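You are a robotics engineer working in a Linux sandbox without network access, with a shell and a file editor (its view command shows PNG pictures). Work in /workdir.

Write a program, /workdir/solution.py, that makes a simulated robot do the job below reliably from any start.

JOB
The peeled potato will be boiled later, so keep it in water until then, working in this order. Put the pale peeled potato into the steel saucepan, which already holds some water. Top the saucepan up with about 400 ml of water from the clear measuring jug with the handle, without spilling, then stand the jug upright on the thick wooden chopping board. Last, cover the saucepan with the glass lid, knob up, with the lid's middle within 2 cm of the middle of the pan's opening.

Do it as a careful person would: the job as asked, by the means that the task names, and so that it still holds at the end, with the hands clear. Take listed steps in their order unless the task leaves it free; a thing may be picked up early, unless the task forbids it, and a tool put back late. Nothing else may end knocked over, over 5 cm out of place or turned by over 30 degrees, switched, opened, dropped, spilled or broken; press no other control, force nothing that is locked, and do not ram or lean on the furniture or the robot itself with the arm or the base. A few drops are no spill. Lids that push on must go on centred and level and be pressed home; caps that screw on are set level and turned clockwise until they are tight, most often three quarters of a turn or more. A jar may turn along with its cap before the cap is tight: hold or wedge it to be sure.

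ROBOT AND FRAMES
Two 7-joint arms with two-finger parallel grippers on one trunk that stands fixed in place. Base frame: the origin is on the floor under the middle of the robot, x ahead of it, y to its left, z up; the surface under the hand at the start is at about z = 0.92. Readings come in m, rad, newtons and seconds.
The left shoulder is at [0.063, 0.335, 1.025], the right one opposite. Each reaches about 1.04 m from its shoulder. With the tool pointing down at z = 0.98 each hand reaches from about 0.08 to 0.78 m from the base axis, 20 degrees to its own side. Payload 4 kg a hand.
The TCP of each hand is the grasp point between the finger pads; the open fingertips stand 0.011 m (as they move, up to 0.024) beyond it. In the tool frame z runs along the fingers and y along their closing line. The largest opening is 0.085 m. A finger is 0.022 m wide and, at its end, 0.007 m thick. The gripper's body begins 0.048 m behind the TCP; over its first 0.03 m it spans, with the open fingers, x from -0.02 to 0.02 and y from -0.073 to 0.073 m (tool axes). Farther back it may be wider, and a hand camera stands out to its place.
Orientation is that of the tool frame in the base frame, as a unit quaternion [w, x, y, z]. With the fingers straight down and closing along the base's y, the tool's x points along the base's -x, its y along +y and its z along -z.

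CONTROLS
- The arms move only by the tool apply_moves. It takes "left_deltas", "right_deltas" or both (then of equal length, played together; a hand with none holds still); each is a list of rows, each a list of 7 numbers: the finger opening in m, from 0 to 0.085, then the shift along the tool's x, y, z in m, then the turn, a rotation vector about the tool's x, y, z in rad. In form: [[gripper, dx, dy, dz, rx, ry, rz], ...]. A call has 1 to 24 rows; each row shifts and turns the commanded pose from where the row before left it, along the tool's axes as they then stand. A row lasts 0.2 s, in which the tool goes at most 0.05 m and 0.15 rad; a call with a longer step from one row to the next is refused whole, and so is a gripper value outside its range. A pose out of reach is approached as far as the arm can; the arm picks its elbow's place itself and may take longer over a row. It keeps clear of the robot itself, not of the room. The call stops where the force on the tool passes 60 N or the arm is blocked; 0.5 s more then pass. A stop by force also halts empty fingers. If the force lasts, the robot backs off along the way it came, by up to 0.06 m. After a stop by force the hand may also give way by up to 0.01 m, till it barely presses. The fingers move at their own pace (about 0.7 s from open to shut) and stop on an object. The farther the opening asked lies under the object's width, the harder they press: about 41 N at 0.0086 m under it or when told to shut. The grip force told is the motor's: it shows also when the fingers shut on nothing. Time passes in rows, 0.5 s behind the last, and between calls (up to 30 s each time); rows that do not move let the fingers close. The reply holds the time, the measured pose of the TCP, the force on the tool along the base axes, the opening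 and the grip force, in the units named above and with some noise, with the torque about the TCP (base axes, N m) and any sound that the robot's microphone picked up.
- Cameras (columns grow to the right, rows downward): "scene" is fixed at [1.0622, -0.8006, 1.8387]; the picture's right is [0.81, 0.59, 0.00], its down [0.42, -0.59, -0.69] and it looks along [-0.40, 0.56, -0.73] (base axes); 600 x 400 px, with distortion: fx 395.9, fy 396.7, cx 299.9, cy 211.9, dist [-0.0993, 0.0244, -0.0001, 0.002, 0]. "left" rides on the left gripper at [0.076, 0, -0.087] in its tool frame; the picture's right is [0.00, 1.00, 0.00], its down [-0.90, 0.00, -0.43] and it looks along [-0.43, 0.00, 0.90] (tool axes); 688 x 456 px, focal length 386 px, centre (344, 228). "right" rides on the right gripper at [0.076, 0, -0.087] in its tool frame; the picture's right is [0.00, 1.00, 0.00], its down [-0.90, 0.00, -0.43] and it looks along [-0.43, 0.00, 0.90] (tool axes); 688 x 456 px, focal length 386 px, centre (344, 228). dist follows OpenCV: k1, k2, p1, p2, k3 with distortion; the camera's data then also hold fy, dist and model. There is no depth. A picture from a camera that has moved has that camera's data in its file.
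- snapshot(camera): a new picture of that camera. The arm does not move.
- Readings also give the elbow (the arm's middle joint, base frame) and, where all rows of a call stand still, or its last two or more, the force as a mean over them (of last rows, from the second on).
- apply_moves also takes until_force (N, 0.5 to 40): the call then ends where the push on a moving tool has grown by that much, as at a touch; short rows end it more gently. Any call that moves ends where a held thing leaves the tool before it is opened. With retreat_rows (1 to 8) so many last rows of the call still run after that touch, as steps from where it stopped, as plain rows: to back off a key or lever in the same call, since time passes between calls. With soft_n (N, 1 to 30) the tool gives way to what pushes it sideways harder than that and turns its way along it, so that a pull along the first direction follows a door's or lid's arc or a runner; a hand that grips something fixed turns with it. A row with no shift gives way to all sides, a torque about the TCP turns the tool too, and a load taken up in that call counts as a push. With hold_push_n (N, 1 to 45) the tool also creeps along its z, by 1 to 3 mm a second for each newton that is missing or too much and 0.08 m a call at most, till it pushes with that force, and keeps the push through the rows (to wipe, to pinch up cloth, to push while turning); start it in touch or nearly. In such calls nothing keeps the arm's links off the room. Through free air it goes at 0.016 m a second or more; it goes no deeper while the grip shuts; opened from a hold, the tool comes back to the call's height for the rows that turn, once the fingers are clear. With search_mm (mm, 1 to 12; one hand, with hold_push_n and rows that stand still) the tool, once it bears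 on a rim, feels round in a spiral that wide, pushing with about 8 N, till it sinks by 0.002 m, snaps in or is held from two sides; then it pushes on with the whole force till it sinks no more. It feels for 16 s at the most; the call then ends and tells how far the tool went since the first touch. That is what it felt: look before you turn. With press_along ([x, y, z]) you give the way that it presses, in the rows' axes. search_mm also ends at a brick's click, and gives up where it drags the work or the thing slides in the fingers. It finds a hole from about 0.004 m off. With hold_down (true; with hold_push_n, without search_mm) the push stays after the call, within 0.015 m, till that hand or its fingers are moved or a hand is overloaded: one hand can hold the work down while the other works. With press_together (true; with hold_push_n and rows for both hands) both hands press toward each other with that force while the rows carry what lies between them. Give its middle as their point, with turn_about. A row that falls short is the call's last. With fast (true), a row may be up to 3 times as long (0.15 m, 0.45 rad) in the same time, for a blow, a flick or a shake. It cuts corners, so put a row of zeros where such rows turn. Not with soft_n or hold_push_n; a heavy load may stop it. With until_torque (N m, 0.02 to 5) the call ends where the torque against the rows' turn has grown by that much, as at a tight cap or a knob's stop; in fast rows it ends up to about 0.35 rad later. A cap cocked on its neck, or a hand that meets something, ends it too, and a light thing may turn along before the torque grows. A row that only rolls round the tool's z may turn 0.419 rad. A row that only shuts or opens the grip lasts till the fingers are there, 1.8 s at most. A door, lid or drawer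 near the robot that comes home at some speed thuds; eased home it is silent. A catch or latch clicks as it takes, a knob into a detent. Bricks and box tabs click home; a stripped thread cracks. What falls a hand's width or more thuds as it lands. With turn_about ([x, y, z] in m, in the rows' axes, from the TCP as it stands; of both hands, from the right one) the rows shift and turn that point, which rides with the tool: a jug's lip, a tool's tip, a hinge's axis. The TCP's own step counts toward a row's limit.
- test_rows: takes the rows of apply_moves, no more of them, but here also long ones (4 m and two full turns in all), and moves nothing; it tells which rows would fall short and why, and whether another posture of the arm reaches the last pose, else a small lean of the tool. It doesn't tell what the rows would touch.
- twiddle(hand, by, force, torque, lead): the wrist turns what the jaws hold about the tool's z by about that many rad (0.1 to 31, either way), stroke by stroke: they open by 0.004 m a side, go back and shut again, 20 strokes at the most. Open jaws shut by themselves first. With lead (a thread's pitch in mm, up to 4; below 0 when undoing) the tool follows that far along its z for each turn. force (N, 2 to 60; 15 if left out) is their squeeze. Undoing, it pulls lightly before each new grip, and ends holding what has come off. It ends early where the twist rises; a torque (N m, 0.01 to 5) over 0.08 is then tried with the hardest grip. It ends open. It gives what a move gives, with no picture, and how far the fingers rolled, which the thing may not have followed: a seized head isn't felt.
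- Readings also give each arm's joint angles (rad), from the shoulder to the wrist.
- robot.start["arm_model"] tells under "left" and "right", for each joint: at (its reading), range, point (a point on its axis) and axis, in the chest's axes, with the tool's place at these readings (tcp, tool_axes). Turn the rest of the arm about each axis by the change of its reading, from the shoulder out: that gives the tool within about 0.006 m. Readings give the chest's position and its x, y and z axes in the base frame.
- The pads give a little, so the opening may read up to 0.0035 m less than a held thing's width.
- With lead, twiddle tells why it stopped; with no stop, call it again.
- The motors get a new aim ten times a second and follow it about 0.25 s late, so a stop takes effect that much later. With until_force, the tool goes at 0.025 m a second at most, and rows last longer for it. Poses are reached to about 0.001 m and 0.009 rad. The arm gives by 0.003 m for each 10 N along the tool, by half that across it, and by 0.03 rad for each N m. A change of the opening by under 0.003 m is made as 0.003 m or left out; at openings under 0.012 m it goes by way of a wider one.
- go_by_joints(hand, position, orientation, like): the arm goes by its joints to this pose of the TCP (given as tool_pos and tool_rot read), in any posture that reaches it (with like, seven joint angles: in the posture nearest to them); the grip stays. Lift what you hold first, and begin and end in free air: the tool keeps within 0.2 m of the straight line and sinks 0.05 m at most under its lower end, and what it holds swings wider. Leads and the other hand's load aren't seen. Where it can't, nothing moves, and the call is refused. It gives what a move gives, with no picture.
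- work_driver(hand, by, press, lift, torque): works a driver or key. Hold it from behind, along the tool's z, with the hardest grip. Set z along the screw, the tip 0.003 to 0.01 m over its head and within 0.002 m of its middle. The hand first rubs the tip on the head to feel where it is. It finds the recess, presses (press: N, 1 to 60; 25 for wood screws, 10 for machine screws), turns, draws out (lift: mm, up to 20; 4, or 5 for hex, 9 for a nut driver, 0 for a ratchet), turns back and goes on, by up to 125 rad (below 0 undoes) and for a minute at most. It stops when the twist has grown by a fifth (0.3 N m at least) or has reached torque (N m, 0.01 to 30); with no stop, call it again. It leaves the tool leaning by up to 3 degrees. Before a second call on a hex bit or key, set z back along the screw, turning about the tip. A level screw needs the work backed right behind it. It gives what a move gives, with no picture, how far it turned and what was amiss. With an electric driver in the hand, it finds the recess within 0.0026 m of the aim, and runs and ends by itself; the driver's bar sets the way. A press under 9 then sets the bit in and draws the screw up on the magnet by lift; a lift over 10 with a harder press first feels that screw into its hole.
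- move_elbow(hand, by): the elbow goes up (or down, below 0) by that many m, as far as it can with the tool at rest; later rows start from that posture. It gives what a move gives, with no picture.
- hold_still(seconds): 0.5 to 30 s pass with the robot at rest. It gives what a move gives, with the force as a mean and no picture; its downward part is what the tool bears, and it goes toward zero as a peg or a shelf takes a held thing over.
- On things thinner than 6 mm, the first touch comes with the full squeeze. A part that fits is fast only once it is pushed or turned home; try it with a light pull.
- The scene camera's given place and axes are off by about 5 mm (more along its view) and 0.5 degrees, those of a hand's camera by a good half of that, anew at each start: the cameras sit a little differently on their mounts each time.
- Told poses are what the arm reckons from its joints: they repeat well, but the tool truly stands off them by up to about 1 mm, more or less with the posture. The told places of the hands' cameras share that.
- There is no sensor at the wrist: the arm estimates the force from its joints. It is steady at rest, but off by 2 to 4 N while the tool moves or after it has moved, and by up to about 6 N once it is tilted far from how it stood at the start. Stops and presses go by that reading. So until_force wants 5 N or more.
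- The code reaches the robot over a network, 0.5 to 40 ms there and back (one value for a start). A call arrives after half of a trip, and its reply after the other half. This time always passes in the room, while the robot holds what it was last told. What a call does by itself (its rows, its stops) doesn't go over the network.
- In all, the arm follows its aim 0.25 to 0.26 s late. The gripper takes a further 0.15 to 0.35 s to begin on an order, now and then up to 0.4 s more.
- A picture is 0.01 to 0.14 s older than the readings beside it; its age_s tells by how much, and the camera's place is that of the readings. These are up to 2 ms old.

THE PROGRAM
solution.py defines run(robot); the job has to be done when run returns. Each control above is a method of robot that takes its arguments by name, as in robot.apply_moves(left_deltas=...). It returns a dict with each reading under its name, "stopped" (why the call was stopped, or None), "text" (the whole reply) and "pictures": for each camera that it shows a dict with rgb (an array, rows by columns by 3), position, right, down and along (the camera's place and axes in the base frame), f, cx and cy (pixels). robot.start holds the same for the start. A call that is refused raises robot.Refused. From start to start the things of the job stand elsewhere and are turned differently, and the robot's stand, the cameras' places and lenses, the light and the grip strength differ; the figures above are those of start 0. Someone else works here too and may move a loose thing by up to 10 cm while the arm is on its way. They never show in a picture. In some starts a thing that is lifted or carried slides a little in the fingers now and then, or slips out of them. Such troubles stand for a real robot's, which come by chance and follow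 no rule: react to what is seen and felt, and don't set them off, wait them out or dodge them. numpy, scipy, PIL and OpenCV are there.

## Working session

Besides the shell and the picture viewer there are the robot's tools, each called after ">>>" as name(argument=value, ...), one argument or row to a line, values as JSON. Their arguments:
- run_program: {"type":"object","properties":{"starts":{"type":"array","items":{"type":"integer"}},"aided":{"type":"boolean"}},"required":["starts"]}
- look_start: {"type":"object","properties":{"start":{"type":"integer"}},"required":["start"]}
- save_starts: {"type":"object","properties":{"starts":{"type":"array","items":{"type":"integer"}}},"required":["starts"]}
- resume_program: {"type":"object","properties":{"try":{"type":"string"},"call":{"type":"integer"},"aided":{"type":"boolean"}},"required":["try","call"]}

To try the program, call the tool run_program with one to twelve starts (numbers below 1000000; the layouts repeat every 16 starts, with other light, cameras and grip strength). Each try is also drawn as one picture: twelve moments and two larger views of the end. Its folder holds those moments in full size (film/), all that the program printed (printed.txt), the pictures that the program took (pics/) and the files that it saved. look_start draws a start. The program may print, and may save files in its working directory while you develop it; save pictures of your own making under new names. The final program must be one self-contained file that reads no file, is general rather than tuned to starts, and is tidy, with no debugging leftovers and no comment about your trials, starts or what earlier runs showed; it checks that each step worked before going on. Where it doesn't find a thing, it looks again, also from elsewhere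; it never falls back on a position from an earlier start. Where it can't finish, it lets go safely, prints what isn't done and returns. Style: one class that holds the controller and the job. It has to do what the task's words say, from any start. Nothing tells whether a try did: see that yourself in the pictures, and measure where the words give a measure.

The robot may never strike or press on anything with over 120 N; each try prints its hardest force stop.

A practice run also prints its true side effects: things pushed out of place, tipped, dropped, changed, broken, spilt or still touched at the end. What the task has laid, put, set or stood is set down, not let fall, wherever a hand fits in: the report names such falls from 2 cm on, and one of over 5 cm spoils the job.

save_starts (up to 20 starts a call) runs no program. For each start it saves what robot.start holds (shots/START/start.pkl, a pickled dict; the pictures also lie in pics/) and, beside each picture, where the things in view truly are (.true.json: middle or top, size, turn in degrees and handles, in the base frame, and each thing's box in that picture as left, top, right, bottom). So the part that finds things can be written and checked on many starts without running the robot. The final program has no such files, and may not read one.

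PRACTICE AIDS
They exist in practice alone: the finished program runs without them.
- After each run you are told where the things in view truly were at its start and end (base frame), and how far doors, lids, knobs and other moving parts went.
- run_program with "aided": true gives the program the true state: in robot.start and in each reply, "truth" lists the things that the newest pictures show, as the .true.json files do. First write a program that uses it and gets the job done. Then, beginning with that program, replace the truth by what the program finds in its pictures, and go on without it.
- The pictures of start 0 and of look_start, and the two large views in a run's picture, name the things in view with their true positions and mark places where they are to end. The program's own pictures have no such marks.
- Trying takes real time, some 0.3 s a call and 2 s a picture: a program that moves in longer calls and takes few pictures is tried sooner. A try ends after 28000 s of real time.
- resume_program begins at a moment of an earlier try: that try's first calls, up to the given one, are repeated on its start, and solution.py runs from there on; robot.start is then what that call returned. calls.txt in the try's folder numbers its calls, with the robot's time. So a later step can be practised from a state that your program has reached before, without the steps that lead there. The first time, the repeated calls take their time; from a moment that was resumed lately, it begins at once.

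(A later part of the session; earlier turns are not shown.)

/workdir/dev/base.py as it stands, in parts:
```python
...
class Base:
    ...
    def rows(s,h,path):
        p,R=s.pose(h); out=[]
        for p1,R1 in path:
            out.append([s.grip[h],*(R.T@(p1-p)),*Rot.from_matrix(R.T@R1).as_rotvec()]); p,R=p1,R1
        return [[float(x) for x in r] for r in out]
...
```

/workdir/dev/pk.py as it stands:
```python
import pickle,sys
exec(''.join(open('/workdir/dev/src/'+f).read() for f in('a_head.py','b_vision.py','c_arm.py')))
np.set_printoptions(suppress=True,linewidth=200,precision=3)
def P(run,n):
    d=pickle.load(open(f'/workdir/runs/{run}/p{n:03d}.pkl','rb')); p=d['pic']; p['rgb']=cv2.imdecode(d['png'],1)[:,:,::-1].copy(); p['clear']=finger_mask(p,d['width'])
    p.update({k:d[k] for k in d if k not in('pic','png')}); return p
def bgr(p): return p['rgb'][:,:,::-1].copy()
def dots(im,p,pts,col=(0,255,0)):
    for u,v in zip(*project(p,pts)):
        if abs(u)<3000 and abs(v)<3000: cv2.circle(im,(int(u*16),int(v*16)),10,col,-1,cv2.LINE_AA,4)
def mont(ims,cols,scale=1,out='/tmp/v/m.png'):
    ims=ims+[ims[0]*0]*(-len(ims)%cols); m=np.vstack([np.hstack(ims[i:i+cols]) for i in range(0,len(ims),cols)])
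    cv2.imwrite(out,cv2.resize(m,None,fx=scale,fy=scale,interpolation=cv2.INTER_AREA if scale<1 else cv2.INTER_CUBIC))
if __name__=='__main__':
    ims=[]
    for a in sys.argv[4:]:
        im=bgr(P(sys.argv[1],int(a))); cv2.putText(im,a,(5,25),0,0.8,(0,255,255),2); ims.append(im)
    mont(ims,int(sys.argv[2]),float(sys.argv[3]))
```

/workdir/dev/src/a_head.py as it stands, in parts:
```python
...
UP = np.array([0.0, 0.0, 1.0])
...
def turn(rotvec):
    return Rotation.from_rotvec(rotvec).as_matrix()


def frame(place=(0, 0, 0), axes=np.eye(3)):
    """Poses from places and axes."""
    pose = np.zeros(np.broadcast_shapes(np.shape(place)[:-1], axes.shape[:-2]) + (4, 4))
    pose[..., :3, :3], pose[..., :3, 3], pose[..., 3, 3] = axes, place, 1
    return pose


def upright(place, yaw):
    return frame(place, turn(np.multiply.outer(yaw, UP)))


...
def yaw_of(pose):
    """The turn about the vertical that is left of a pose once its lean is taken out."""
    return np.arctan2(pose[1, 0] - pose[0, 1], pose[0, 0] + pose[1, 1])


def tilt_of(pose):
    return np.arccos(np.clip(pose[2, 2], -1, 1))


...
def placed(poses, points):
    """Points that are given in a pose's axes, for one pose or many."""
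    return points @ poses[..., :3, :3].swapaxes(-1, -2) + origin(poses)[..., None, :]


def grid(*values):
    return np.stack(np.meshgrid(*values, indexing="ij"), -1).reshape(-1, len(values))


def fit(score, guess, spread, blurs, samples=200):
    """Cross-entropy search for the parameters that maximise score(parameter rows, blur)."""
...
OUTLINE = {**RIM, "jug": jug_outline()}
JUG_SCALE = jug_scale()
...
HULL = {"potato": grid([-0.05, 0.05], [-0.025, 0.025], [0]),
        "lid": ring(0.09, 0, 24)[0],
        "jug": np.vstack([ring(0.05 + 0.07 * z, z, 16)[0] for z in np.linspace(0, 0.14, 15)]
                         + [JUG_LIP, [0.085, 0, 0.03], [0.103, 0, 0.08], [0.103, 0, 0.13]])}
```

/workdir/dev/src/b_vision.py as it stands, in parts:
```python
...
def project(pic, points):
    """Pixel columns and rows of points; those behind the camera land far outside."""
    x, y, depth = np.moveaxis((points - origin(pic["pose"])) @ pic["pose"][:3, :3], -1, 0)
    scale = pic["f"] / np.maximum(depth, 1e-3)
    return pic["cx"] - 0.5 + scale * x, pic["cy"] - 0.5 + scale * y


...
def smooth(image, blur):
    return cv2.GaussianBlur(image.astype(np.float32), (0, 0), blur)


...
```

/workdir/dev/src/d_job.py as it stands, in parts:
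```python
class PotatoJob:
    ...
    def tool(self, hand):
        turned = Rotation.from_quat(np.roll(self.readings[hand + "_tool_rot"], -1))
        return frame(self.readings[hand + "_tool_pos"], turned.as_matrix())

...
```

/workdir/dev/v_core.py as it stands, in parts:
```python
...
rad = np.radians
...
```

```bash
cd /workdir/runs; ls; cut -c1-230 010_start1/log.txt
```

```text
002_start0
003_start0
004_start6
005_start0
006_start0
006_start1
006_start11
006_start2
006_start3
006_start4
006_start7
006_start8
007_start3
008_start3
009_start3
010_start0
010_start1
011_start0
012_start0
   0.0 STEP find the things real 0
   7.2    move left [0.545, 0.179, 1.304] miss 0.0008 0.002 room 0.70/-0.02 q [0.61, 0.07, 0.16, 1.17, 0.28, 1.3, -0.45] w 0.0853 
   7.2    move right [0.545, -0.18, 1.305] miss 0.0005 0.003 room 0.70/-0.02 q [0.61, 0.07, 0.16, 1.17, 0.28, 1.3, -0.45] w 0.0853 
   9.3    move left [0.409, 0.27, 1.316] miss 0.0014 0.011 room 0.13/0.13 q [0.46, 0.0, 0.25, 1.0, 0.06, 1.86, -0.19] w 0.0853 
   9.3    move right [0.41, -0.271, 1.317] miss 0.0014 0.006 room 0.13/0.13 q [0.46, 0.01, 0.25, 0.99, 0.05, 1.87, -0.18] w 0.0853 
   9.3 p004 spot board None score 0.89/0.54 [0.8068, -0.0887, 0.92] yaw 0.0 tilt 0.0 | true [0.809, -0.078] foot 0.92 yaw -90.0 tilt 0
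   9.3 p004 spot bowl None score 0.59/0.27 [0.8047, -0.0652, 0.92] yaw 0.0 tilt 0.0 
   9.3 p004 spot saucepan None score 0.81/0.34 [0.4677, 0.0309, 0.92] yaw 56.0 tilt 0.0 | true [0.47, 0.03] foot 0.92 yaw 180.0 tilt 0
   9.3 p004 spot jug None score 0.62/0.37 [0.3995, -0.2726, 0.92] yaw -38.7 tilt 0.0 | true [0.4017, -0.2739] foot 0.92 yaw -39.0 tilt 0
   9.3 p004 spot lid None score 0.71/0.32 [0.3402, 0.2936, 0.92] yaw 0.0 tilt 0.0 | true [0.343, 0.293] foot 0.92 yaw -46.0 tilt 0
   9.3 p004 spot potato None score 0.95/0.46 [0.6874, 0.0679, 0.96] yaw 108.1 tilt 0.0 | true [0.69, 0.069] foot 0.949 yaw -71.0 tilt 25
   9.3 STEP put the potato into the saucepan real 17
  17.3    move left [0.443, 0.049, 1.229] miss 0.0006 0.008 room 0.67/0.14 q [0.64, 0.08, 0.02, 1.28, -0.02, 1.34, 0.03] w 0.0853 
  17.3    move right [0.395, -0.351, 1.267] miss 0.0011 0.008 room 0.36/0.13 q [0.28, -0.24, 0.68, 1.52, -0.46, 1.51, -0.16] w 0.0853 
  17.3 p005 spot saucepan 0.14 score 0.94/0.26 [0.4678, 0.0311, 0.92] yaw 178.0 tilt 0.0 | true [0.47, 0.03] foot 0.92 yaw 180.0 tilt 0
  19.8    move left [0.659, 0.081, 1.188] miss 0.0007 0.005 room 0.39/0.39 q [0.48, 0.53, 0.21, 0.78, -0.15, 1.4, 0.08] w 0.0853 
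  19.8    move right [0.396, -0.35, 1.268] miss 0.0008 0.006 room 0.36/0.36 q [0.28, -0.24, 0.68, 1.53, -0.46, 1.5, -0.16] w 0.0853 
  19.8 p006 spot potato 0.14 score 0.96/0.58 [0.6882, 0.0684, 0.96] yaw 107.5 tilt 0.0 | true [0.69, 0.069] foot 0.949 yaw -71.0 tilt 25
  28.0    move left [0.66, 0.081, 1.107] miss 0.0005 0.005 room 0.34/-0.09 q [0.82, 0.94, 1.63, 0.78, -1.25, 1.81, -1.82] w 0.0853 
  28.0 p007 spot potato 0.12 score 0.95/0.00 [0.691, 0.0653, 0.96] yaw 109.2 tilt 0.0 | true [0.69, 0.069] foot 0.949 yaw -71.0 tilt 25
  29.6    move left [0.678, 0.07, 1.044] miss 0.0009 0.008 room 0.32/0.32 q [0.85, 1.03, 1.61, 0.9, -1.28, 1.7, -1.78] w 0.0853 
  29.6 p008 spot potato 0.12 score 0.95/0.00 [0.6922, 0.0644, 0.96] yaw 109.8 tilt 0.0 | true [0.69, 0.069] foot 0.949 yaw -71.0 tilt 25
  34.0    move left [0.692, 0.064, 0.991] miss 0.0010 0.006 room 0.32/0.32 q [0.86, 1.11, 1.59, 0.94, -1.32, 1.63, -1.78] w 0.0853 
  34.0 p009 spot potato 0.12 score 0.89/0.00 [0.6946, 0.0605, 0.96] yaw 109.9 tilt 0.0 | true [0.69, 0.069] foot 0.949 yaw -71.0 tilt 25
  39.4    move left [0.692, 0.063, 1.101] miss 0.0012 0.002 room 0.12/0.12 q [0.69, 0.98, 1.56, 0.52, -1.31, 1.82, -2.01] w 0.054 
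  42.5    move left [0.468, 0.03, 1.086] miss 0.0010 0.008 room 0.44/0.12 q [1.25, 0.77, 1.47, 1.13, -0.79, 1.82, -1.44] w 0.054 
  42.5 p010 spot saucepan 0.12 score 0.58/0.23 [0.4686, 0.0321, 0.92] yaw -176.0 tilt 0.0 | true [0.47, 0.03] foot 0.92 yaw 180.0 tilt 0
  55.8    move left [0.468, 0.03, 0.958] miss 0.0220 0.002 room 0.46/0.43 q [1.32, 0.9, 1.44, 1.45, -0.89, 1.54, -1.3] w 0.054 
  55.8 p011 spot saucepan 0.12 score 0.58/0.35 [0.468, 0.032, 0.92] yaw -176.0 tilt 0.0 | true [0.47, 0.03] foot 0.92 yaw 180.0 tilt 0
  60.2    move left [0.467, 0.029, 1.15] miss 0.0008 0.002 room 0.22/0.22 q [1.15, 0.68, 1.33, 0.9, -0.71, 1.94, -1.57] w 0.0698 
  65.4    move left [0.443, 0.05, 1.229] miss 0.0002 0.008 room 0.67/0.17 q [1.59, 0.09, 1.11, 1.32, -0.14, 1.33, 0.14] w 0.085 
  65.4    move right [0.396, -0.35, 1.268] miss 0.0009 0.006 room 0.36/0.36 q [0.28, -0.24, 0.68, 1.53, -0.46, 1.5, -0.16] w 0.0853 
  65.4 p012 spot saucepan 0.14 score 0.96/0.26 [0.4678, 0.0315, 0.92] yaw 178.0 tilt 0.0 | true [0.47, 0.03] foot 0.92 yaw 180.0 tilt 0
  67.1    move left [0.437, 0.055, 1.153] miss 0.0016 0.008 room 0.91/0.68 q [1.61, 0.04, 1.06, 1.59, -0.09, 1.09, 0.11] w 0.085 
  67.1    move right [0.396, -0.35, 1.268] miss 0.0006 0.008 room 0.36/0.36 q [0.29, -0.23, 0.69, 1.52, -0.47, 1.52, -0.14] w 0.0853 
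  67.1 p013 spot potato 0.14 score 0.91/0.00 [0.4633, 0.039, 0.925] yaw 79.1 tilt 0.0 | true [0.466, 0.04] foot 0.915 yaw -101.0 tilt 23
  67.1 STEP pour the water and stand the jug on the board real 97
  70.1    move right [0.368, -0.278, 1.228] miss 0.0008 0.006 room 0.61/0.36 q [0.42, -0.31, 0.15, 1.62, 0.09, 1.39, -0.07] w 0.0853 
  70.1    move left [0.395, 0.413, 1.27] miss 0.0017 0.006 room 0.27/0.27 q [1.11, -0.58, 1.0, 1.44, 0.07, 1.48, -0.56] w 0.085 
  70.1 p014 spot jug 0.14 score 0.72/0.21 [0.4009, -0.2734, 0.92] yaw -38.5 tilt 0.0 | true [0.4017, -0.2739] foot 0.92 yaw -39.0 tilt 0
  70.1 WATER 502.79850746268704 102.79850746268704 level 0.07150000000000005
  72.9    move left [0.544, 0.18, 1.303] miss 0.0016 0.008 room 0.70/0.26 q [1.28, 0.08, 0.92, 1.19, 0.18, 1.28, -0.37] w 0.085 
  72.9    move right [0.545, -0.18, 1.304] miss 0.0010 0.006 room 0.70/0.62 q [0.45, 0.08, -0.02, 1.16, 0.3, 1.3, -0.46] w 0.0853 
  72.9 p016 spot board None score 0.83/0.60 [0.8037, -0.0868, 0.92] yaw 0.2 tilt 0.0 | true [0.809, -0.078] foot 0.92 yaw -90.0 tilt 0
  72.9 p016 spot bowl None score 0.56/0.27 [0.8052, -0.0652, 0.92] yaw 0.0 tilt 0.0 
  76.5    move left [0.442, 0.05, 1.229] miss 0.0006 0.006 room 0.67/0.67 q [1.39, 0.08, 0.86, 1.32, -0.11, 1.33, 0.1] w 0.085 
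  76.5    move right [0.395, -0.35, 1.268] miss 0.0012 0.009 room 0.36/0.36 q [0.13, -0.22, 0.59, 1.53, -0.52, 1.52, -0.11] w 0.0853 
  76.5 p017 spot saucepan 0.14 score 0.96/0.26 [0.4679, 0.0316, 0.92] yaw 178.0 tilt 0.0 | true [0.47, 0.03] foot 0.92 yaw 180.0 tilt 0
  79.6    move right [0.37, -0.278, 1.228] miss 0.0010 0.005 room 0.61/0.37 q [0.29, -0.3, 0.08, 1.61, 0.04, 1.38, -0.02] w 0.0853 
  79.6    move left [0.396, 0.413, 1.268] miss 0.0005 0.006 room 0.27/0.27 q [0.99, -0.49, 1.07, 1.44, -0.08, 1.48, -0.4] w 0.085 
  79.6 p018 spot jug 0.14 score 0.73/0.19 [0.4006, -0.2735, 0.92] yaw -38.7 tilt 0.0 | true [0.4017, -0.2739] foot 0.92 yaw -39.0 tilt 0
  86.4    move right [0.42, -0.336, 1.154] miss 0.0005 0.005 room 0.08/0.08 q [-0.01, 0.13, 0.08, 1.38, -0.08, 1.66, -2.76] w 0.0853 
  86.4 p019 spot jug 0.12 score 0.65/0.21 [0.4027, -0.274, 0.92] yaw -40.2 tilt 0.0 | true [0.4017, -0.2739] foot 0.92 yaw -39.0 tilt 0
  88.1    move right [0.42, -0.334, 1.108] miss 0.0004 0.007 room 0.07/0.07 q [-0.01, 0.12, 0.08, 1.53, -0.08, 1.51, -2.77] w 0.0853 
  88.1 p020 spot jug 0.12 score 0.62/0.25 [0.4023, -0.2738, 0.92] yaw -40.6 tilt 0.0 | true [0.4017, -0.2739] foot 0.92 yaw -39.0 tilt 0
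  93.7    move right [0.417, -0.33, 1.034] miss 0.0008 0.006 room 0.07/0.07 q [0.0, 0.15, 0.07, 1.74, -0.08, 1.28, -2.77] w 0.0349 
  96.9    move right [0.417, -0.329, 1.059] miss 0.0003 0.007 room 0.07/0.07 q [0.01, 0.14, 0.08, 1.67, -0.08, 1.36, -2.78] w 0.0036 
  96.9 p022 grip jug True score 0.55 slide [-4.6, 0.1, 5.9] rot [-0.1, 1.5, -4.1] [0.3998, -0.2748, 0.9391] yaw -36.5 tilt 1.6 | true [0.4027, -0.2769] foot 0.944 yaw -39.0 tilt 1 w 0.0036
 111.3    move right [0.431, -0.152, 1.162] miss 0.0004 0.008 room 0.41/0.07 q [-0.28, 0.32, -1.06, 1.27, 0.3, 1.63, 1.77] w 0.0036 
 111.3 p023 spot saucepan 0.12 score 0.77/0.22 [0.4671, 0.0272, 0.92] yaw 176.0 tilt 0.0 | true [0.47, 0.03] foot 0.92 yaw 180.0 tilt 0
 111.3 p024 grip jug True score 0.53 slide [-5.1, 0.1, 6.0] rot [-0.1, 1.7, -4.5] [0.4678, -0.1071, 1.042] yaw -89.3 tilt 0.2 | true [0.4655, -0.1085] foot 1.045 yaw -92.0 tilt 2 w 0.0036
 116.7    move right [0.542, -0.102, 1.13] miss 0.0009 0.008 room 0.28/0.28 q [0.3, 0.57, -0.91, 1.2, 1.05, 1.72, 2.16] w 0.0036 
 116.7 p025 spot saucepan 0.12 score 0.78/0.20 [0.4672, 0.0271, 0.92] yaw 176.0 tilt 0.0 | true [0.47, 0.03] foot 0.92 yaw 180.0 tilt 0
 116.7 p026 grip jug True score 0.36 slide [-4.6, 0.1, 7.2] rot [-0.1, 1.7, -3.7] [0.596, -0.1058, 1.0069] yaw -47.7 tilt 37.8 | true [0.5597, -0.0699] foot 0.966 yaw -50.0 tilt 39 w 0.0036
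 120.5    move right [0.538, -0.09, 1.133] miss 0.0006 0.004 room 0.34/0.27 q [0.42, 0.58, -0.85, 1.29, 1.18, 1.74, 2.09] w 0.0036 
 120.5 p027 grip jug True score 0.28 slide [-4.8, 0.1, 6.4] rot [-0.1, 1.7, -4.2] [0.6058, -0.1058, 1.0195] yaw -44.5 tilt 48.1 | true [0.5601, -0.0634] foot 0.969 yaw -47.0 tilt 49 w 0.0036
 123.4    move right [0.532, -0.084, 1.137] miss 0.0004 0.003 room 0.39/0.34 q [0.51, 0.59, -0.8, 1.33, 1.26, 1.79, 2.02] w 0.0036 
 123.4 p028 grip jug True score 0.32 slide [-4.8, 0.1, 5.8] rot [-0.1, 1.7, -4.5] [0.6087, -0.1097, 1.032] yaw -44.7 tilt 55.1 | true [0.5585, -0.0611] foot 0.976 yaw -49.0 tilt 56 w 0.0036
 126.3    move right [0.525, -0.077, 1.141] miss 0.0012 0.004 room 0.43/0.39 q [0.62, 0.6, -0.7, 1.37, 1.31, 1.83, 1.96] w 0.0036 
 126.3 p029 grip jug True score 0.37 slide [-4.8, 0.1, 5.4] rot [-0.1, 1.8, -4.8] [0.6103, -0.111, 1.0458] yaw -44.8 tilt 62.3 | true [0.5567, -0.0579] foot 0.983 yaw -50.0 tilt 63 w 0.0036
 129.0    move right [0.518, -0.07, 1.146] miss 0.0008 0.002 room 0.38/0.38 q [0.76, 0.6, -0.53, 1.4, 1.33, 1.82, 1.93] w 0.0036 
 129.0 p030 grip jug True score 0.34 slide [-4.9, 0.1, 6.0] rot [-0.1, 1.8, -4.4] [0.6121, -0.1119, 1.0621] yaw -45.3 tilt 69.0 | true [0.5543, -0.0544] foot 0.996 yaw -53.0 tilt 70 w 0.0036
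 130.4    move right [0.517, -0.07, 1.146] miss 0.0009 0.005 room 0.38/0.38 q [0.76, 0.6, -0.53, 1.4, 1.32, 1.82, 1.92] w 0.0036 
 141.7    move right [0.431, -0.152, 1.156] miss 0.0006 0.004 room 0.42/0.28 q [-0.07, 0.23, -0.68, 1.29, 0.15, 1.58, 1.89] w 0.0036 
 141.7 p031 grip jug True score 0.64 slide [-4.7, 0.1, 6.4] rot [-0.1, 1.5, -3.5] [0.4681, -0.1076, 1.0362] yaw -91.0 tilt 0.0 | true [0.4668, -0.1095] foot 1.041 yaw -93.0 tilt 1 w 0.0036
 144.2    move left [0.549, 0.295, 1.265] miss 0.0002 0.003 room 1.00/0.27 q [1.07, -0.22, 1.04, 1.58, -0.21, 0.91, -0.53] w 0.085 
 144.2 p032 spot board 0.12 score 0.92/0.00 [0.8009, -0.0793, 0.92] yaw -0.1 tilt 0.0 | true [0.809, -0.078] foot 0.92 yaw -90.0 tilt 0
 147.5    move right [0.61, -0.248, 1.104] miss 0.0008 0.005 room 0.41/0.39 q [-0.06, 0.59, -0.47, 0.92, 0.27, 1.61, 1.66] w 0.0036 
 147.5 p033 spot board 0.12 score 0.92/0.00 [0.8007, -0.0799, 0.92] yaw -0.1 tilt 0.0 | true [0.809, -0.078] foot 0.92 yaw -90.0 tilt 0
 147.5 p034 grip jug True score 0.38 slide [-4.6, 0.1, 4.8] rot [-0.1, 1.7, -4.4] [0.6642, -0.2261, 0.9861] yaw -119.0 tilt 0.3 | true [0.6627, -0.2277] foot 0.99 yaw -122.0 tilt 1 w 0.0036
 149.2    move right [0.61, -0.248, 1.104] miss 0.0009 0.005 room 0.42/0.42 q [-0.06, 0.59, -0.46, 0.92, 0.28, 1.61, 1.65] w 0.0036 
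 153.3    move right [0.61, -0.248, 1.075] miss 0.0165 0.005 room 0.56/0.42 q [-0.07, 0.59, -0.46, 1.01, 0.27, 1.52, 1.64] w 0.0036 
 156.5    move right [0.604, -0.248, 1.149] miss 0.0006 0.000 room 0.26/0.26 q [-0.02, 0.59, -0.46, 0.76, 0.28, 1.76, 1.66] w 0.0349 
 161.8    move right [0.634, -0.232, 1.268] miss 0.0014 0.006 room 0.32/0.10 q [0.08, 0.41, -0.19, 0.71, 0.09, 1.58, -0.03] w 0.0853 
 161.8    move left [0.396, 0.414, 1.268] miss 0.0003 0.005 room 0.27/0.27 q [0.99, -0.49, 1.07, 1.44, -0.08, 1.48, -0.39] w 0.085 
 161.8 p035 spot jug 0.14 score 0.53/0.30 [0.6604, -0.228, 0.96] yaw -121.9 tilt 0.0 | true [0.6621, -0.23] foot 0.96 yaw -124.0 tilt 0
 161.8 WATER 100.00000000000007 102.79850746268704 level 0.022500000000000013
 161.8 STEP cover the saucepan real 374
 164.5    move left [0.309, 0.297, 1.149] miss 0.0010 0.005 room 0.77/0.27 q [0.78, -0.53, 0.26, 1.96, 0.31, 1.29, -0.41] w 0.085 
 164.5    move right [0.395, -0.349, 1.269] miss 0.0022 0.007 room 0.36/0.33 q [-0.5, -0.16, 0.13, 1.51, -0.64, 1.62, 0.02] w 0.0853 
 164.5 p036 spot lid 0.14 score 0.81/0.14 [0.3409, 0.2932, 0.92] yaw 0.0 tilt 0.0 | true [0.343, 0.293] foot 0.92 yaw -46.0 tilt 0
 167.2    move left [0.444, 0.052, 1.228] miss 0.0016 0.008 room 0.67/0.67 q [0.94, 0.07, 0.37, 1.3, -0.06, 1.33, 0.06] w 0.085 
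 167.2    move right [0.396, -0.35, 1.268] miss 0.0005 0.006 room 0.36/0.36 q [-0.5, -0.15, 0.14, 1.51, -0.65, 1.62, 0.02] w 0.0853 
 167.2 p037 spot saucepan 0.14 score 0.95/0.26 [0.4676, 0.0309, 0.92] yaw 178.0 tilt 0.0 | true [0.47, 0.03] foot 0.92 yaw 180.0 tilt 0
 169.9    move left [0.31, 0.299, 1.15] miss 0.0017 0.006 room 0.78/0.67 q [0.81, -0.54, 0.28, 1.96, 0.32, 1.29, -0.41] w 0.085 
 169.9    move right [0.397, -0.351, 1.268] miss 0.0012 0.009 room 0.36/0.36 q [-0.49, -0.15, 0.14, 1.5, -0.64, 1.62, 0.03] w 0.0853 
 169.9 p038 spot lid 0.14 score 0.79/0.00 [0.3409, 0.2937, 0.92] yaw 0.0 tilt 0.0 | true [0.343, 0.293] foot 0.92 yaw -46.0 tilt 0
 171.6    move left [0.316, 0.297, 1.088] miss 0.0009 0.008 room 0.76/0.76 q [0.87, -0.35, 0.47, 1.99, 0.23, 1.28, -0.31] w 0.085 
 171.6 p039 spot lid 0.12 score 0.85/0.12 [0.3415, 0.2933, 0.92] yaw 0.0 tilt 0.0 | true [0.343, 0.293] foot 0.92 yaw -46.0 tilt 0
 173.2    move left [0.332, 0.295, 1.014] miss 0.0004 0.005 room 1.03/0.76 q [0.86, -0.26, 0.57, 2.17, 0.2, 0.98, -0.24] w 0.085 
 173.2 p040 spot lid 0.12 score 0.80/0.17 [0.3418, 0.293, 0.92] yaw 0.0 tilt 0.0 | true [0.343, 0.293] foot 0.92 yaw -46.0 tilt 0
 176.7    move left [0.339, 0.295, 0.98] miss 0.0013 0.004 room 1.17/1.03 q [0.86, -0.19, 0.64, 2.25, 0.17, 0.84, -0.17] w 0.085 
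 176.7 p041 spot lid 0.12 score 0.66/0.15 [0.3419, 0.2931, 0.92] yaw 0.0 tilt 0.0 | true [0.343, 0.293] foot 0.92 yaw -46.0 tilt 0
 180.5    move left [0.339, 0.294, 1.006] miss 0.0007 0.000 room 1.07/1.07 q [0.9, -0.23, 0.63, 2.18, 0.2, 0.95, -0.22] w 0.0407 
 180.5 p042 grip lid True score 0.77 slide [0.6, -0.8, 1.0] rot [0.1, -0.4, -0.0] [0.3426, 0.2933, 0.9446] yaw 0.0 tilt 0.4 | true [0.343, 0.293] foot 0.945 yaw -46.0 tilt 0 w 0.0407
 185.0    move left [0.465, 0.034, 1.109] miss 0.0020 0.004 room 0.69/0.69 q [0.97, 0.3, 0.49, 1.35, -0.18, 1.31, 0.17] w 0.0407 
 185.0 p043 spot saucepan 0.12 score 0.56/0.36 [0.4683, 0.0325, 0.92] yaw -176.0 tilt 0.0 | true [0.47, 0.03] foot 0.92 yaw 180.0 tilt 0
 185.0 p044 grip lid True score 0.72 slide [-0.3, -0.9, 2.6] rot [1.4, -0.1, -0.0] [0.4682, 0.0325, 1.0462] yaw -28.1 tilt 1.5 | true [0.468, 0.032] foot 1.044 yaw -77.0 tilt 2 w 0.0407
 186.6    move left [0.466, 0.032, 1.114] miss 0.0008 0.008 room 0.68/0.68 q [0.94, 0.31, 0.49, 1.32, -0.21, 1.35, 0.18] w 0.0407 
 193.0    move left [0.466, 0.032, 1.069] miss 0.0202 0.007 room 0.88/0.67 q [0.93, 0.32, 0.46, 1.45, -0.22, 1.2, 0.2] w 0.0407 
 196.6    move left [0.453, 0.046, 1.148] miss 0.0007 0.002 room 0.58/0.58 q [0.92, 0.26, 0.46, 1.27, -0.18, 1.43, 0.16] w 0.0706 
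 199.3    move left [0.443, 0.048, 1.235] miss 0.0011 0.006 room 0.65/0.58 q [1.0, 0.08, 0.43, 1.27, -0.06, 1.35, 0.07] w 0.0853 
 199.3    move right [0.396, -0.351, 1.268] miss 0.0005 0.007 room 0.36/0.36 q [-0.5, -0.15, 0.14, 1.51, -0.65, 1.62, 0.03] w 0.0853 
 199.3 p045 spot lid 0.14 score 0.68/0.14 [0.4662, 0.0313, 1.006] yaw -28.2 tilt 0.0 | true [0.469, 0.03] foot 1.006 yaw -77.0 tilt 0
 199.3 RECOVER None
 202.5    move left [0.409, 0.27, 1.316] miss 0.0014 0.009 room 0.13/0.13 q [0.78, -0.0, 0.58, 1.01, 0.05, 1.87, -0.19] w 0.0853 
 202.5    move right [0.409, -0.27, 1.317] miss 0.0013 0.008 room 0.13/0.13 q [-0.11, 0.03, -0.35, 0.97, 0.08, 1.87, -0.2] w 0.0853 
```

```bash
cd /workdir; python dev/pk.py 010_start0 2 1 23 24 26 28; grep -E "p02[2-9]" runs/010_start0/log.txt | cut -c1-260
```

```text
  96.7 p022 spot jug 0.12 score 0.59/0.22 [0.4154, -0.4469, 0.92] yaw -22.7 tilt 0.0 | true [0.4155, -0.4468] foot 0.92 yaw -21.0 tilt 0
 105.7 p024 grip jug True score 0.50 slide [-3.1, 0.1, 3.4] rot [-0.1, 1.9, -3.0] [0.4131, -0.4494, 0.9418] yaw -19.8 tilt 1.7 | true [0.4166, -0.4496] foot 0.943 yaw -22.0 tilt 1 w 0.0036
 120.2 p025 spot saucepan 0.12 score 0.68/0.22 [0.5181, -0.0235, 0.92] yaw 176.0 tilt 0.0 | true [0.52, -0.02] foot 0.92 yaw 180.0 tilt 0
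 120.2 p026 grip jug True score 0.41 slide [-2.4, 0.1, -12.5] rot [-0.0, 0.2, -3.8] [0.5441, -0.1599, 1.0583] yaw -79.4 tilt 2.3 | true [0.5447, -0.1597] foot 1.004 yaw -81.0 tilt 2 w 0.0032
 124.7 p027 spot saucepan 0.12 score 0.72/0.21 [0.5187, -0.0237, 0.92] yaw 176.0 tilt 0.0 | true [0.52, -0.02] foot 0.92 yaw -180.0 tilt 0
 124.7 p028 grip jug True score 0.28 slide [18.1, 2.5, 14.4] rot [1.2, 6.3, 17.0] [0.6239, -0.1786, 0.9753] yaw -74.5 tilt 29.3 | true [0.5953, -0.1594] foot 0.904 yaw -53.0 tilt 26 w 0.005
 134.4 p029 grip jug True score 0.37 slide [-4.9, 0.1, -14.3] rot [-0.5, 18.6, -3.0] [0.6081, -0.1558, 1.0331] yaw -32.2 tilt 40.8 | true [0.6032, -0.1452] foot 0.926 yaw -28.0 tilt 37 w 0.0032
```

View /tmp/v/m.png

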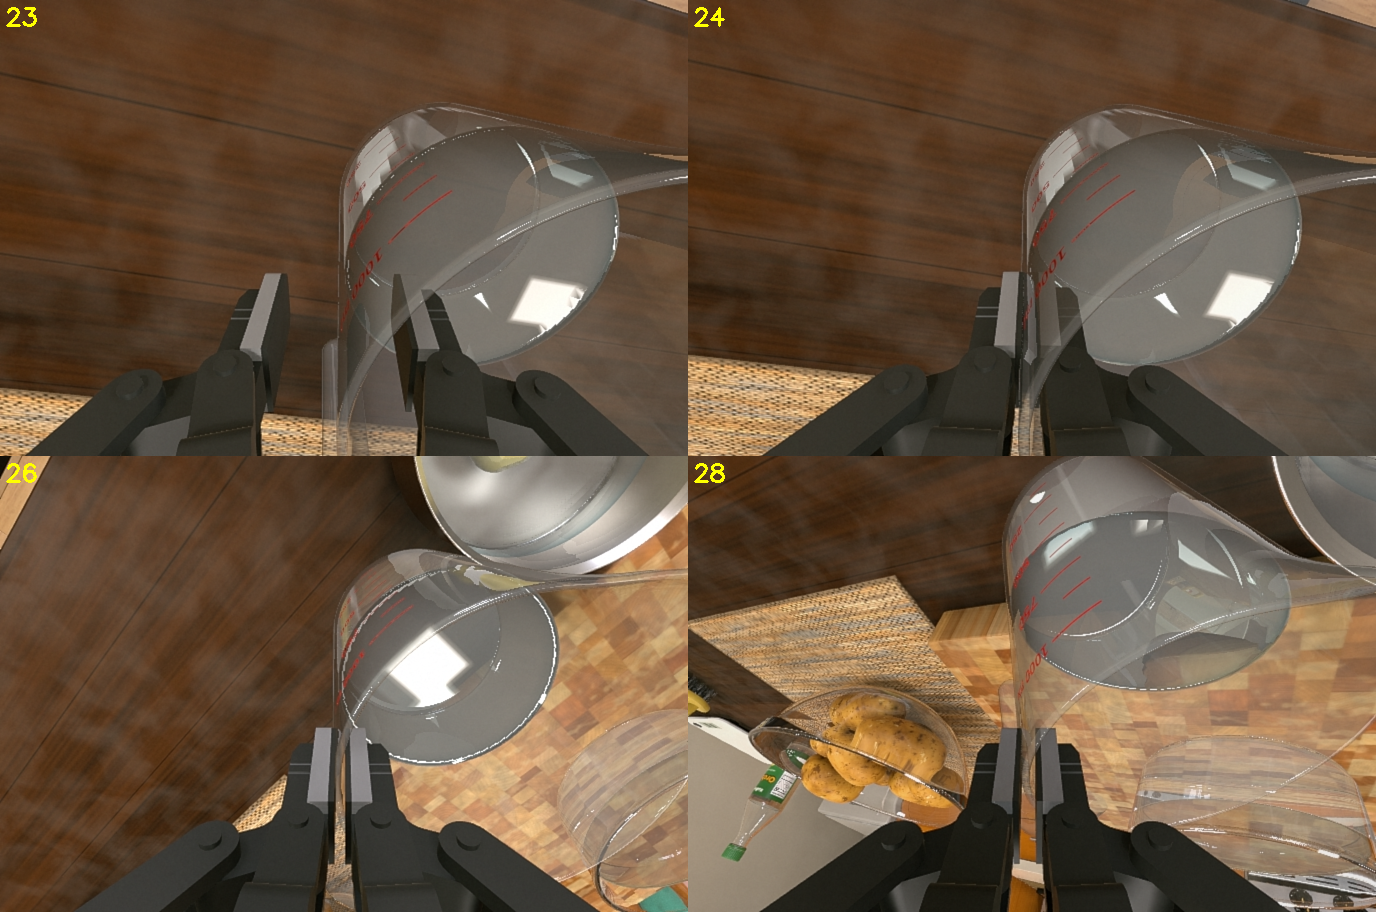

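```bash
mkdir -p /tmp/v; cat > /tmp/v/t7.py <<'EOF'
import sys,time; sys.path.insert(0,'/workdir/dev')
from pk import *
def strokes_of(pic):
    red, green, blue = np.moveaxis(smooth(pic["rgb"], 0.8), 2, 0)
    excess = (red - green - 1.2 * np.abs(green - blue)) / (red + 30)
    return np.clip(cv2.morphologyEx(excess, cv2.MORPH_TOPHAT, np.ones((9, 9))) / 0.25, 0, 1) * (excess > 0.03)
def jih(pic,tool,grip,full=False):
    strokes=strokes_of(pic)
    strokes[:,:310]=strokes[:,520:]=0
    v,u=np.nonzero(strokes>0.3)
    if len(u)<20: return 0,grip
    pick=np.random.default_rng(0).choice(len(u),80,p=strokes[v,u]/strokes[v,u].sum())
    u,v=np.float32(u[pick]),np.float32(v[pick])
    def grips(rows):
        slide, spin, roll, shift = rows.T
        slip = frame(np.outer(slide, UP) + np.outer(shift, [1, 0, 0]), turn(np.outer(roll, [0, 1, 0])))
        return slip @ grip @ upright([0, 0, 0], spin)
    def parts(rows,blur):
        points=placed(tool@grips(rows),JUG_SCALE)
        a,b=np.float32(project(pic,points))
        gaps=((a[...,None]-u)**2+(b[...,None]-v)**2)
        prec=(1/(1+gaps.min(1)/(3+blur)**2)).mean(1)
        rec=(1/(1+gaps.min(2)/(4+blur)**2)).mean(1)
        return prec,rec
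    def score(rows,blur):
        p,r=parts(rows,blur); return p*r-0.002*(rows[:,3]/0.001)**2
    starts = grid(np.arange(-0.002, 0.056, 0.004), rad(np.arange(-20, 21, 4)), rad(np.arange(-16, 25, 4.0)), 0.0)
    fits = np.array([fit(score, start, [0.002, 0.03, 0.03, 0.0005], (3, 2, 1, 0, 0, 0),100)
                     for start in starts[np.argsort(-score(starts, 4))[:24:3]]])
    sc=score(fits,0); o=np.argsort(-sc)
    if full: return sc[o],fits[o],grips(fits[o]),np.array(parts(fits[o],0))
    return sc[o[0]],grips(fits)[o[0]]
if __name__=='__main__':
  ims=[]
  for run,ns in (('010_start0',[23,24,26,28,29]),('010_start1',[21,22,24,26,27,28,29,30,31,34])):
    for n in ns:
        p=P(run,n); g=p['grasp']
        if n in(23,21): g=inv(p['tool'])@p['known']['jug']
        t0=time.time(); sc,f,G,pr=jih(p,p['tool'],g,True); dt=time.time()-t0
        J=p['tool']@G[0]; t=p['truth']['measuring jug']
        other=[i for i in range(len(sc)) if abs(f[i,0]-f[0,0])>0.01]
        print(run,n,'%.2f'%sc[0],pr[:,0],'slide %.1f spin %.1f roll %.1f shift %.1f'%(f[0,0]*1e3,*np.degrees(f[0,1:3]),f[0,3]*1e3),'2nd',('%.2f @%.0f'%(sc[other[0]],f[other[0],0]*1e3) if other else ''),'foot %.3f/%.3f'%(placed(J,HULL['jug'])[:,2].min(),t['foot_top_z'][0]),'tilt %.1f/%d yaw %.1f/%d'%(np.degrees(tilt_of(J)),t['tilt'],np.degrees(yaw_of(J)),t['yaw']),'%.1fs'%dt)
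        im=bgr(p); dots(im,p,placed(J,JUG_SCALE)); dots(im,p,placed(J,OUTLINE['jug'][0]),(255,255,0)); ims.append(im[:400,280:])
  mont(ims,5,0.9)
EOF
cd /workdir; python /tmp/v/t7.py
```

```text
010_start0 23 0.39 [0.749 0.517] slide -1.7 spin 1.9 roll -0.1 shift 0.9 2nd  foot 0.922/0.920 tilt 0.1/0 yaw -20.8/-21 0.5s
010_start0 24 0.38 [0.761 0.502] slide 4.2 spin 2.4 roll 1.6 shift -0.7 2nd  foot 0.939/0.943 tilt 1.6/1 yaw -20.3/-22 0.3s
010_start0 26 0.48 [0.783 0.613] slide 47.3 spin 3.7 roll 2.8 shift -1.4 2nd 0.35 @33 foot 0.998/1.004 tilt 0.6/2 yaw -79.3/-81 0.3s
010_start0 28 0.17 [0.422 0.399] slide 52.0 spin 0.0 roll 2.0 shift -0.1 2nd  foot 0.923/0.904 tilt 33.7/26 yaw -56.8/-53 0.4s
010_start0 29 0.31 [0.677 0.465] slide 30.9 spin 0.1 roll 25.8 shift 0.3 2nd 0.20 @64 foot 0.967/0.926 tilt 38.0/37 yaw -37.1/-28 0.4s
010_start1 21 0.41 [0.736 0.561] slide -0.6 spin 2.9 roll -0.1 shift 0.5 2nd  foot 0.920/0.920 tilt 0.1/0 yaw -37.7/-39 0.4s
010_start1 22 0.39 [0.729 0.538] slide 6.7 spin 3.2 roll 1.0 shift -1.0 2nd  foot 0.937/0.944 tilt 1.4/1 yaw -37.4/-39 0.5s
010_start1 24 0.37 [0.72  0.516] slide 6.1 spin 5.0 roll 1.2 shift -0.5 2nd  foot 1.041/1.045 tilt 0.4/2 yaw -88.9/-92 0.4s
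010_start1 26 0.37 [0.74  0.502] slide 6.9 spin 3.8 roll 1.4 shift -0.9 2nd 0.20 @-7 foot 0.976/0.966 tilt 37.8/39 yaw -47.6/-50 0.3s
010_start1 27 0.37 [0.74  0.497] slide 6.4 spin 3.7 roll 1.4 shift -0.6 2nd  foot 0.982/0.969 tilt 48.0/49 yaw -45.0/-47 0.3s
010_start1 28 0.32 [0.709 0.459] slide 6.2 spin 3.7 roll 0.9 shift -0.6 2nd  foot 0.991/0.976 tilt 55.4/56 yaw -45.4/-49 0.3s
010_start1 29 0.35 [0.71  0.489] slide 6.0 spin 3.8 roll 1.6 shift -0.3 2nd  foot 1.001/0.983 tilt 62.2/63 yaw -45.9/-50 0.3s
010_start1 30 0.31 [0.656 0.473] slide 5.1 spin 4.1 roll 1.2 shift -0.2 2nd  foot 1.016/0.996 tilt 69.2/70 yaw -45.5/-53 0.5s
010_start1 31 0.41 [0.723 0.564] slide 6.1 spin 3.6 roll 1.2 shift -0.8 2nd  foot 1.036/1.041 tilt 0.0/1 yaw -90.9/-93 0.4s
010_start1 34 0.34 [0.739 0.464] slide 6.0 spin 4.0 roll 1.5 shift -0.9 2nd  foot 0.984/0.990 tilt 0.4/1 yaw -119.4/-122 0.3s
```

View /tmp/v/m.png

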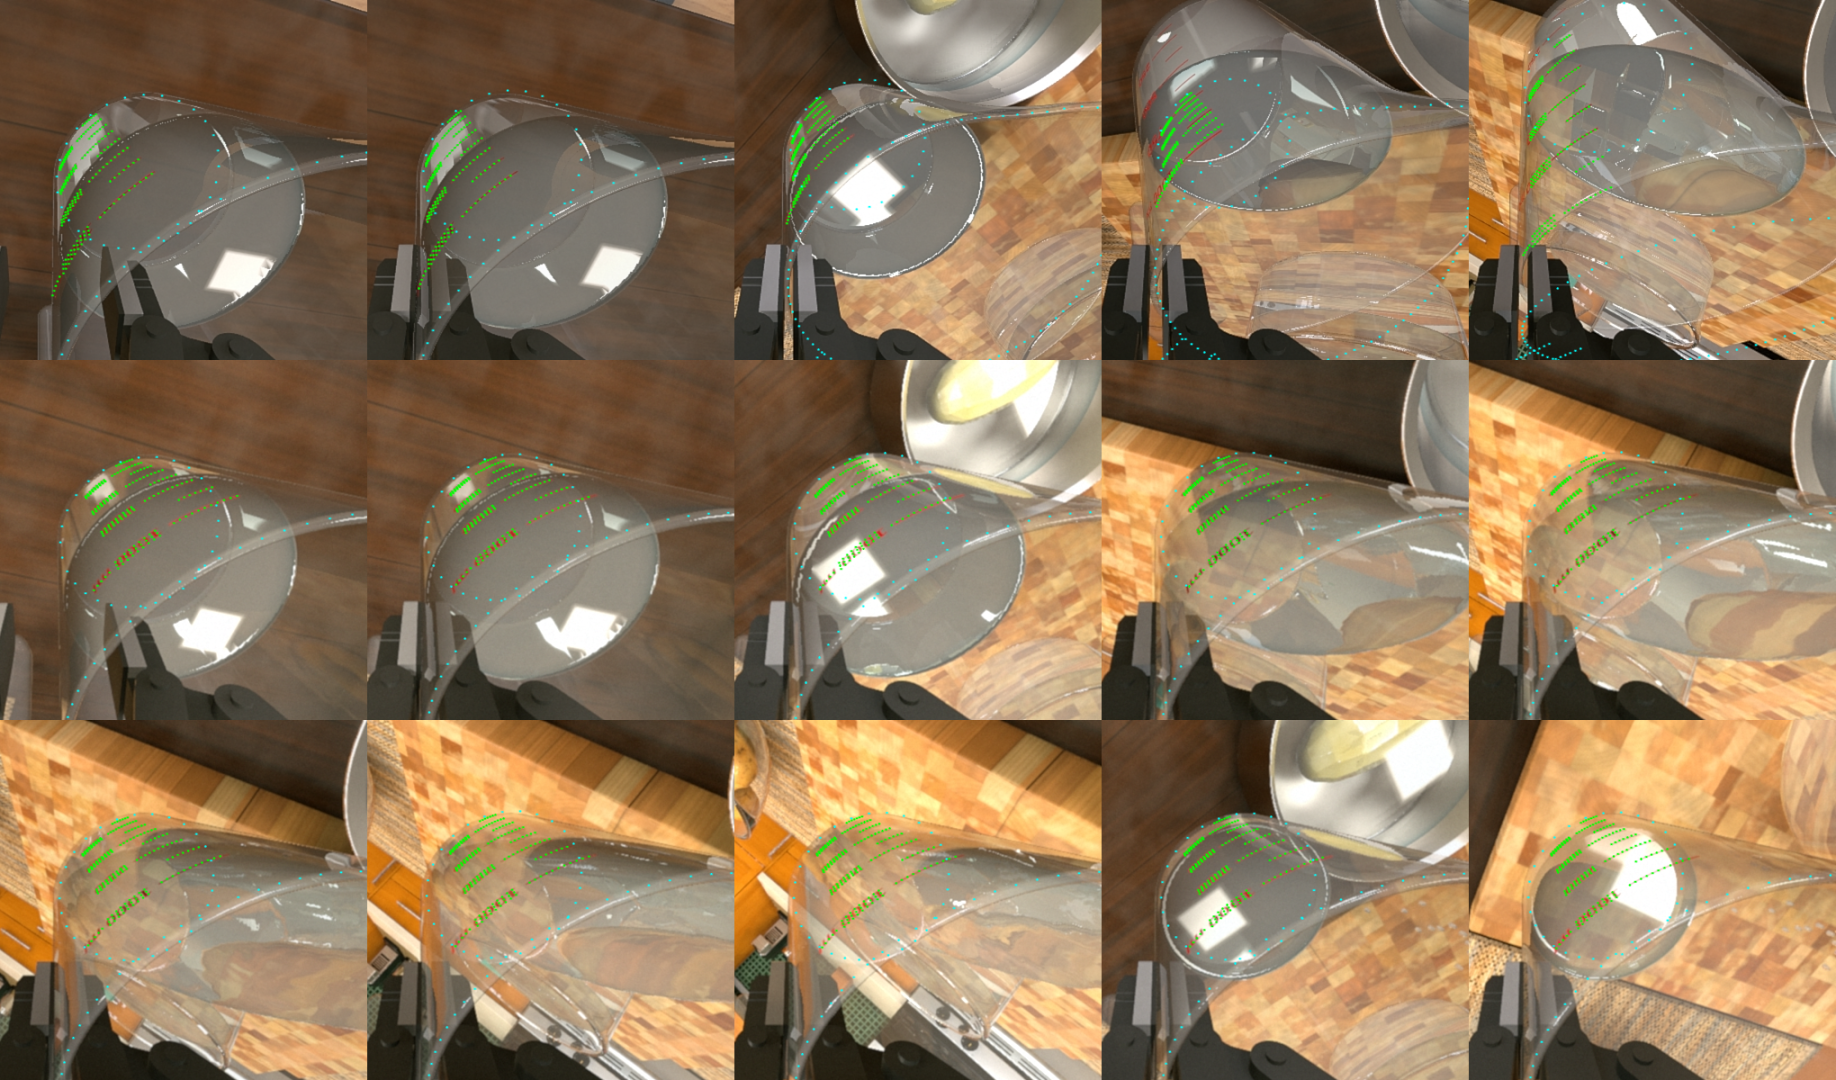

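```bash
cd /workdir; ls runs/006_start0/*.pkl | xargs -n1 basename | tr '\n' ' '; cat /tmp/v/t3.py | head -40
```

```text
far_l.pkl far_r.pkl jug_70.pkl jug_70_s.pkl jug_back.pkl jug_board.pkl jug_done.pkl jug_hover00.pkl jug_hover01.pkl jug_hover02.pkl jug_hover03.pkl jug_lift.pkl jug_over.pkl jug_set.pkl jug_shut.pkl jug_top.pkl lid_done.pkl lid_hover00.pkl lid_hover01.pkl lid_hover02.pkl lid_hover03.pkl lid_lift.pkl lid_over.pkl lid_set.pkl lid_top.pkl near_l.pkl near_r.pkl near_s.pkl pan_top.pkl pot_done.pkl pot_hover00.pkl pot_hover01.pkl pot_hover02.pkl pot_hover03.pkl pot_in.pkl pot_lift.pkl pot_over.pkl exec(open('/tmp/v/tv.py').read())
np.set_printoptions(precision=1)
levels=np.arange(0.012,0.125,0.0005)
ims=[]
for run in RUNS:
    p=view(run,'jug_hover03'); G=inv(p['tool'])@truth(p,'jug')
    out=[]; prof={}
    for n in ['jug_top','jug_hover00','jug_hover02']:
        q=view(run,n); prof[n]=water_lines([(q,refine(q,'jug',truth(q,'jug'))[1])],levels)
    for n in ['jug_hover03','jug_shut','jug_lift','jug_over','jug_70','jug_back','jug_board','jug_set']:
        q=view(run,n); t0=time.time(); s,g=jug_in_hand(q,q['tool'],G); J=q['tool']@g; t=q['truth']['measuring jug']
        c=placed(J,np.array([[0.0145,0,0.0725]]))[0]
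        out.append(f"{s:.2f} {(c-t['centre'])*1000} t{np.degrees(tilt_of(J)):.0f}/{t['tilt']}")
        if n in('jug_hover03','jug_lift','jug_over','jug_back','jug_board'): prof[n]=water_lines([(q,J)],levels)
    q=view(run,'jug_done'); prof['jug_done']=water_lines([(q,refine(q,'jug',truth(q,'jug'))[1])],levels)
    print(run,' | '.join(out),f'{time.time()-t0:.1f}')
    print('    ',{k[4:]:(round(float(levels[v.argmax()])*1000,1),round(float(v.max()),2)) for k,v in prof.items()})
    im=np.full((9*45+10,480,3),255,np.uint8)
    for i,(k,v) in enumerate(prof.items()):
        cv2.polylines(im,[np.int32(np.column_stack([levels*3800,45*(i+1)-v*70]))],False,(0,0,200)); cv2.putText(im,k[4:],(400,45*(i+1)-15),0,.4,(0,0,0)); cv2.line(im,(0,45*(i+1)),(480,45*(i+1)),(200,200,200))
    for h in range(0,130,10): cv2.line(im,(int(h*3.8),0),(int(h*3.8),420),(220,220,220))
    ims.append(im)
cv2.imwrite('/tmp/v/m.png',np.vstack([np.hstack(ims[:4]),np.hstack(ims[4:])]))
for run in RUNS:
    p=view(run,'lid_hover03'); G=inv(p['tool'])@truth(p,'lid'); out=[]
    for n in ['lid_hover03','lid_lift','lid_over','lid_set']:
        q=view(run,n); s,g=lid_in_hand(q,q['tool'],G); J=q['tool']@g; t=q['truth']['saucepan lid']
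        out.append(f"{s:.2f} {(origin(J)+0.029*J[:3,2]-t['centre'])*1000} t{np.degrees(tilt_of(J)):.0f}/{t['tilt']}")
    print(run,' | '.join(out))
```

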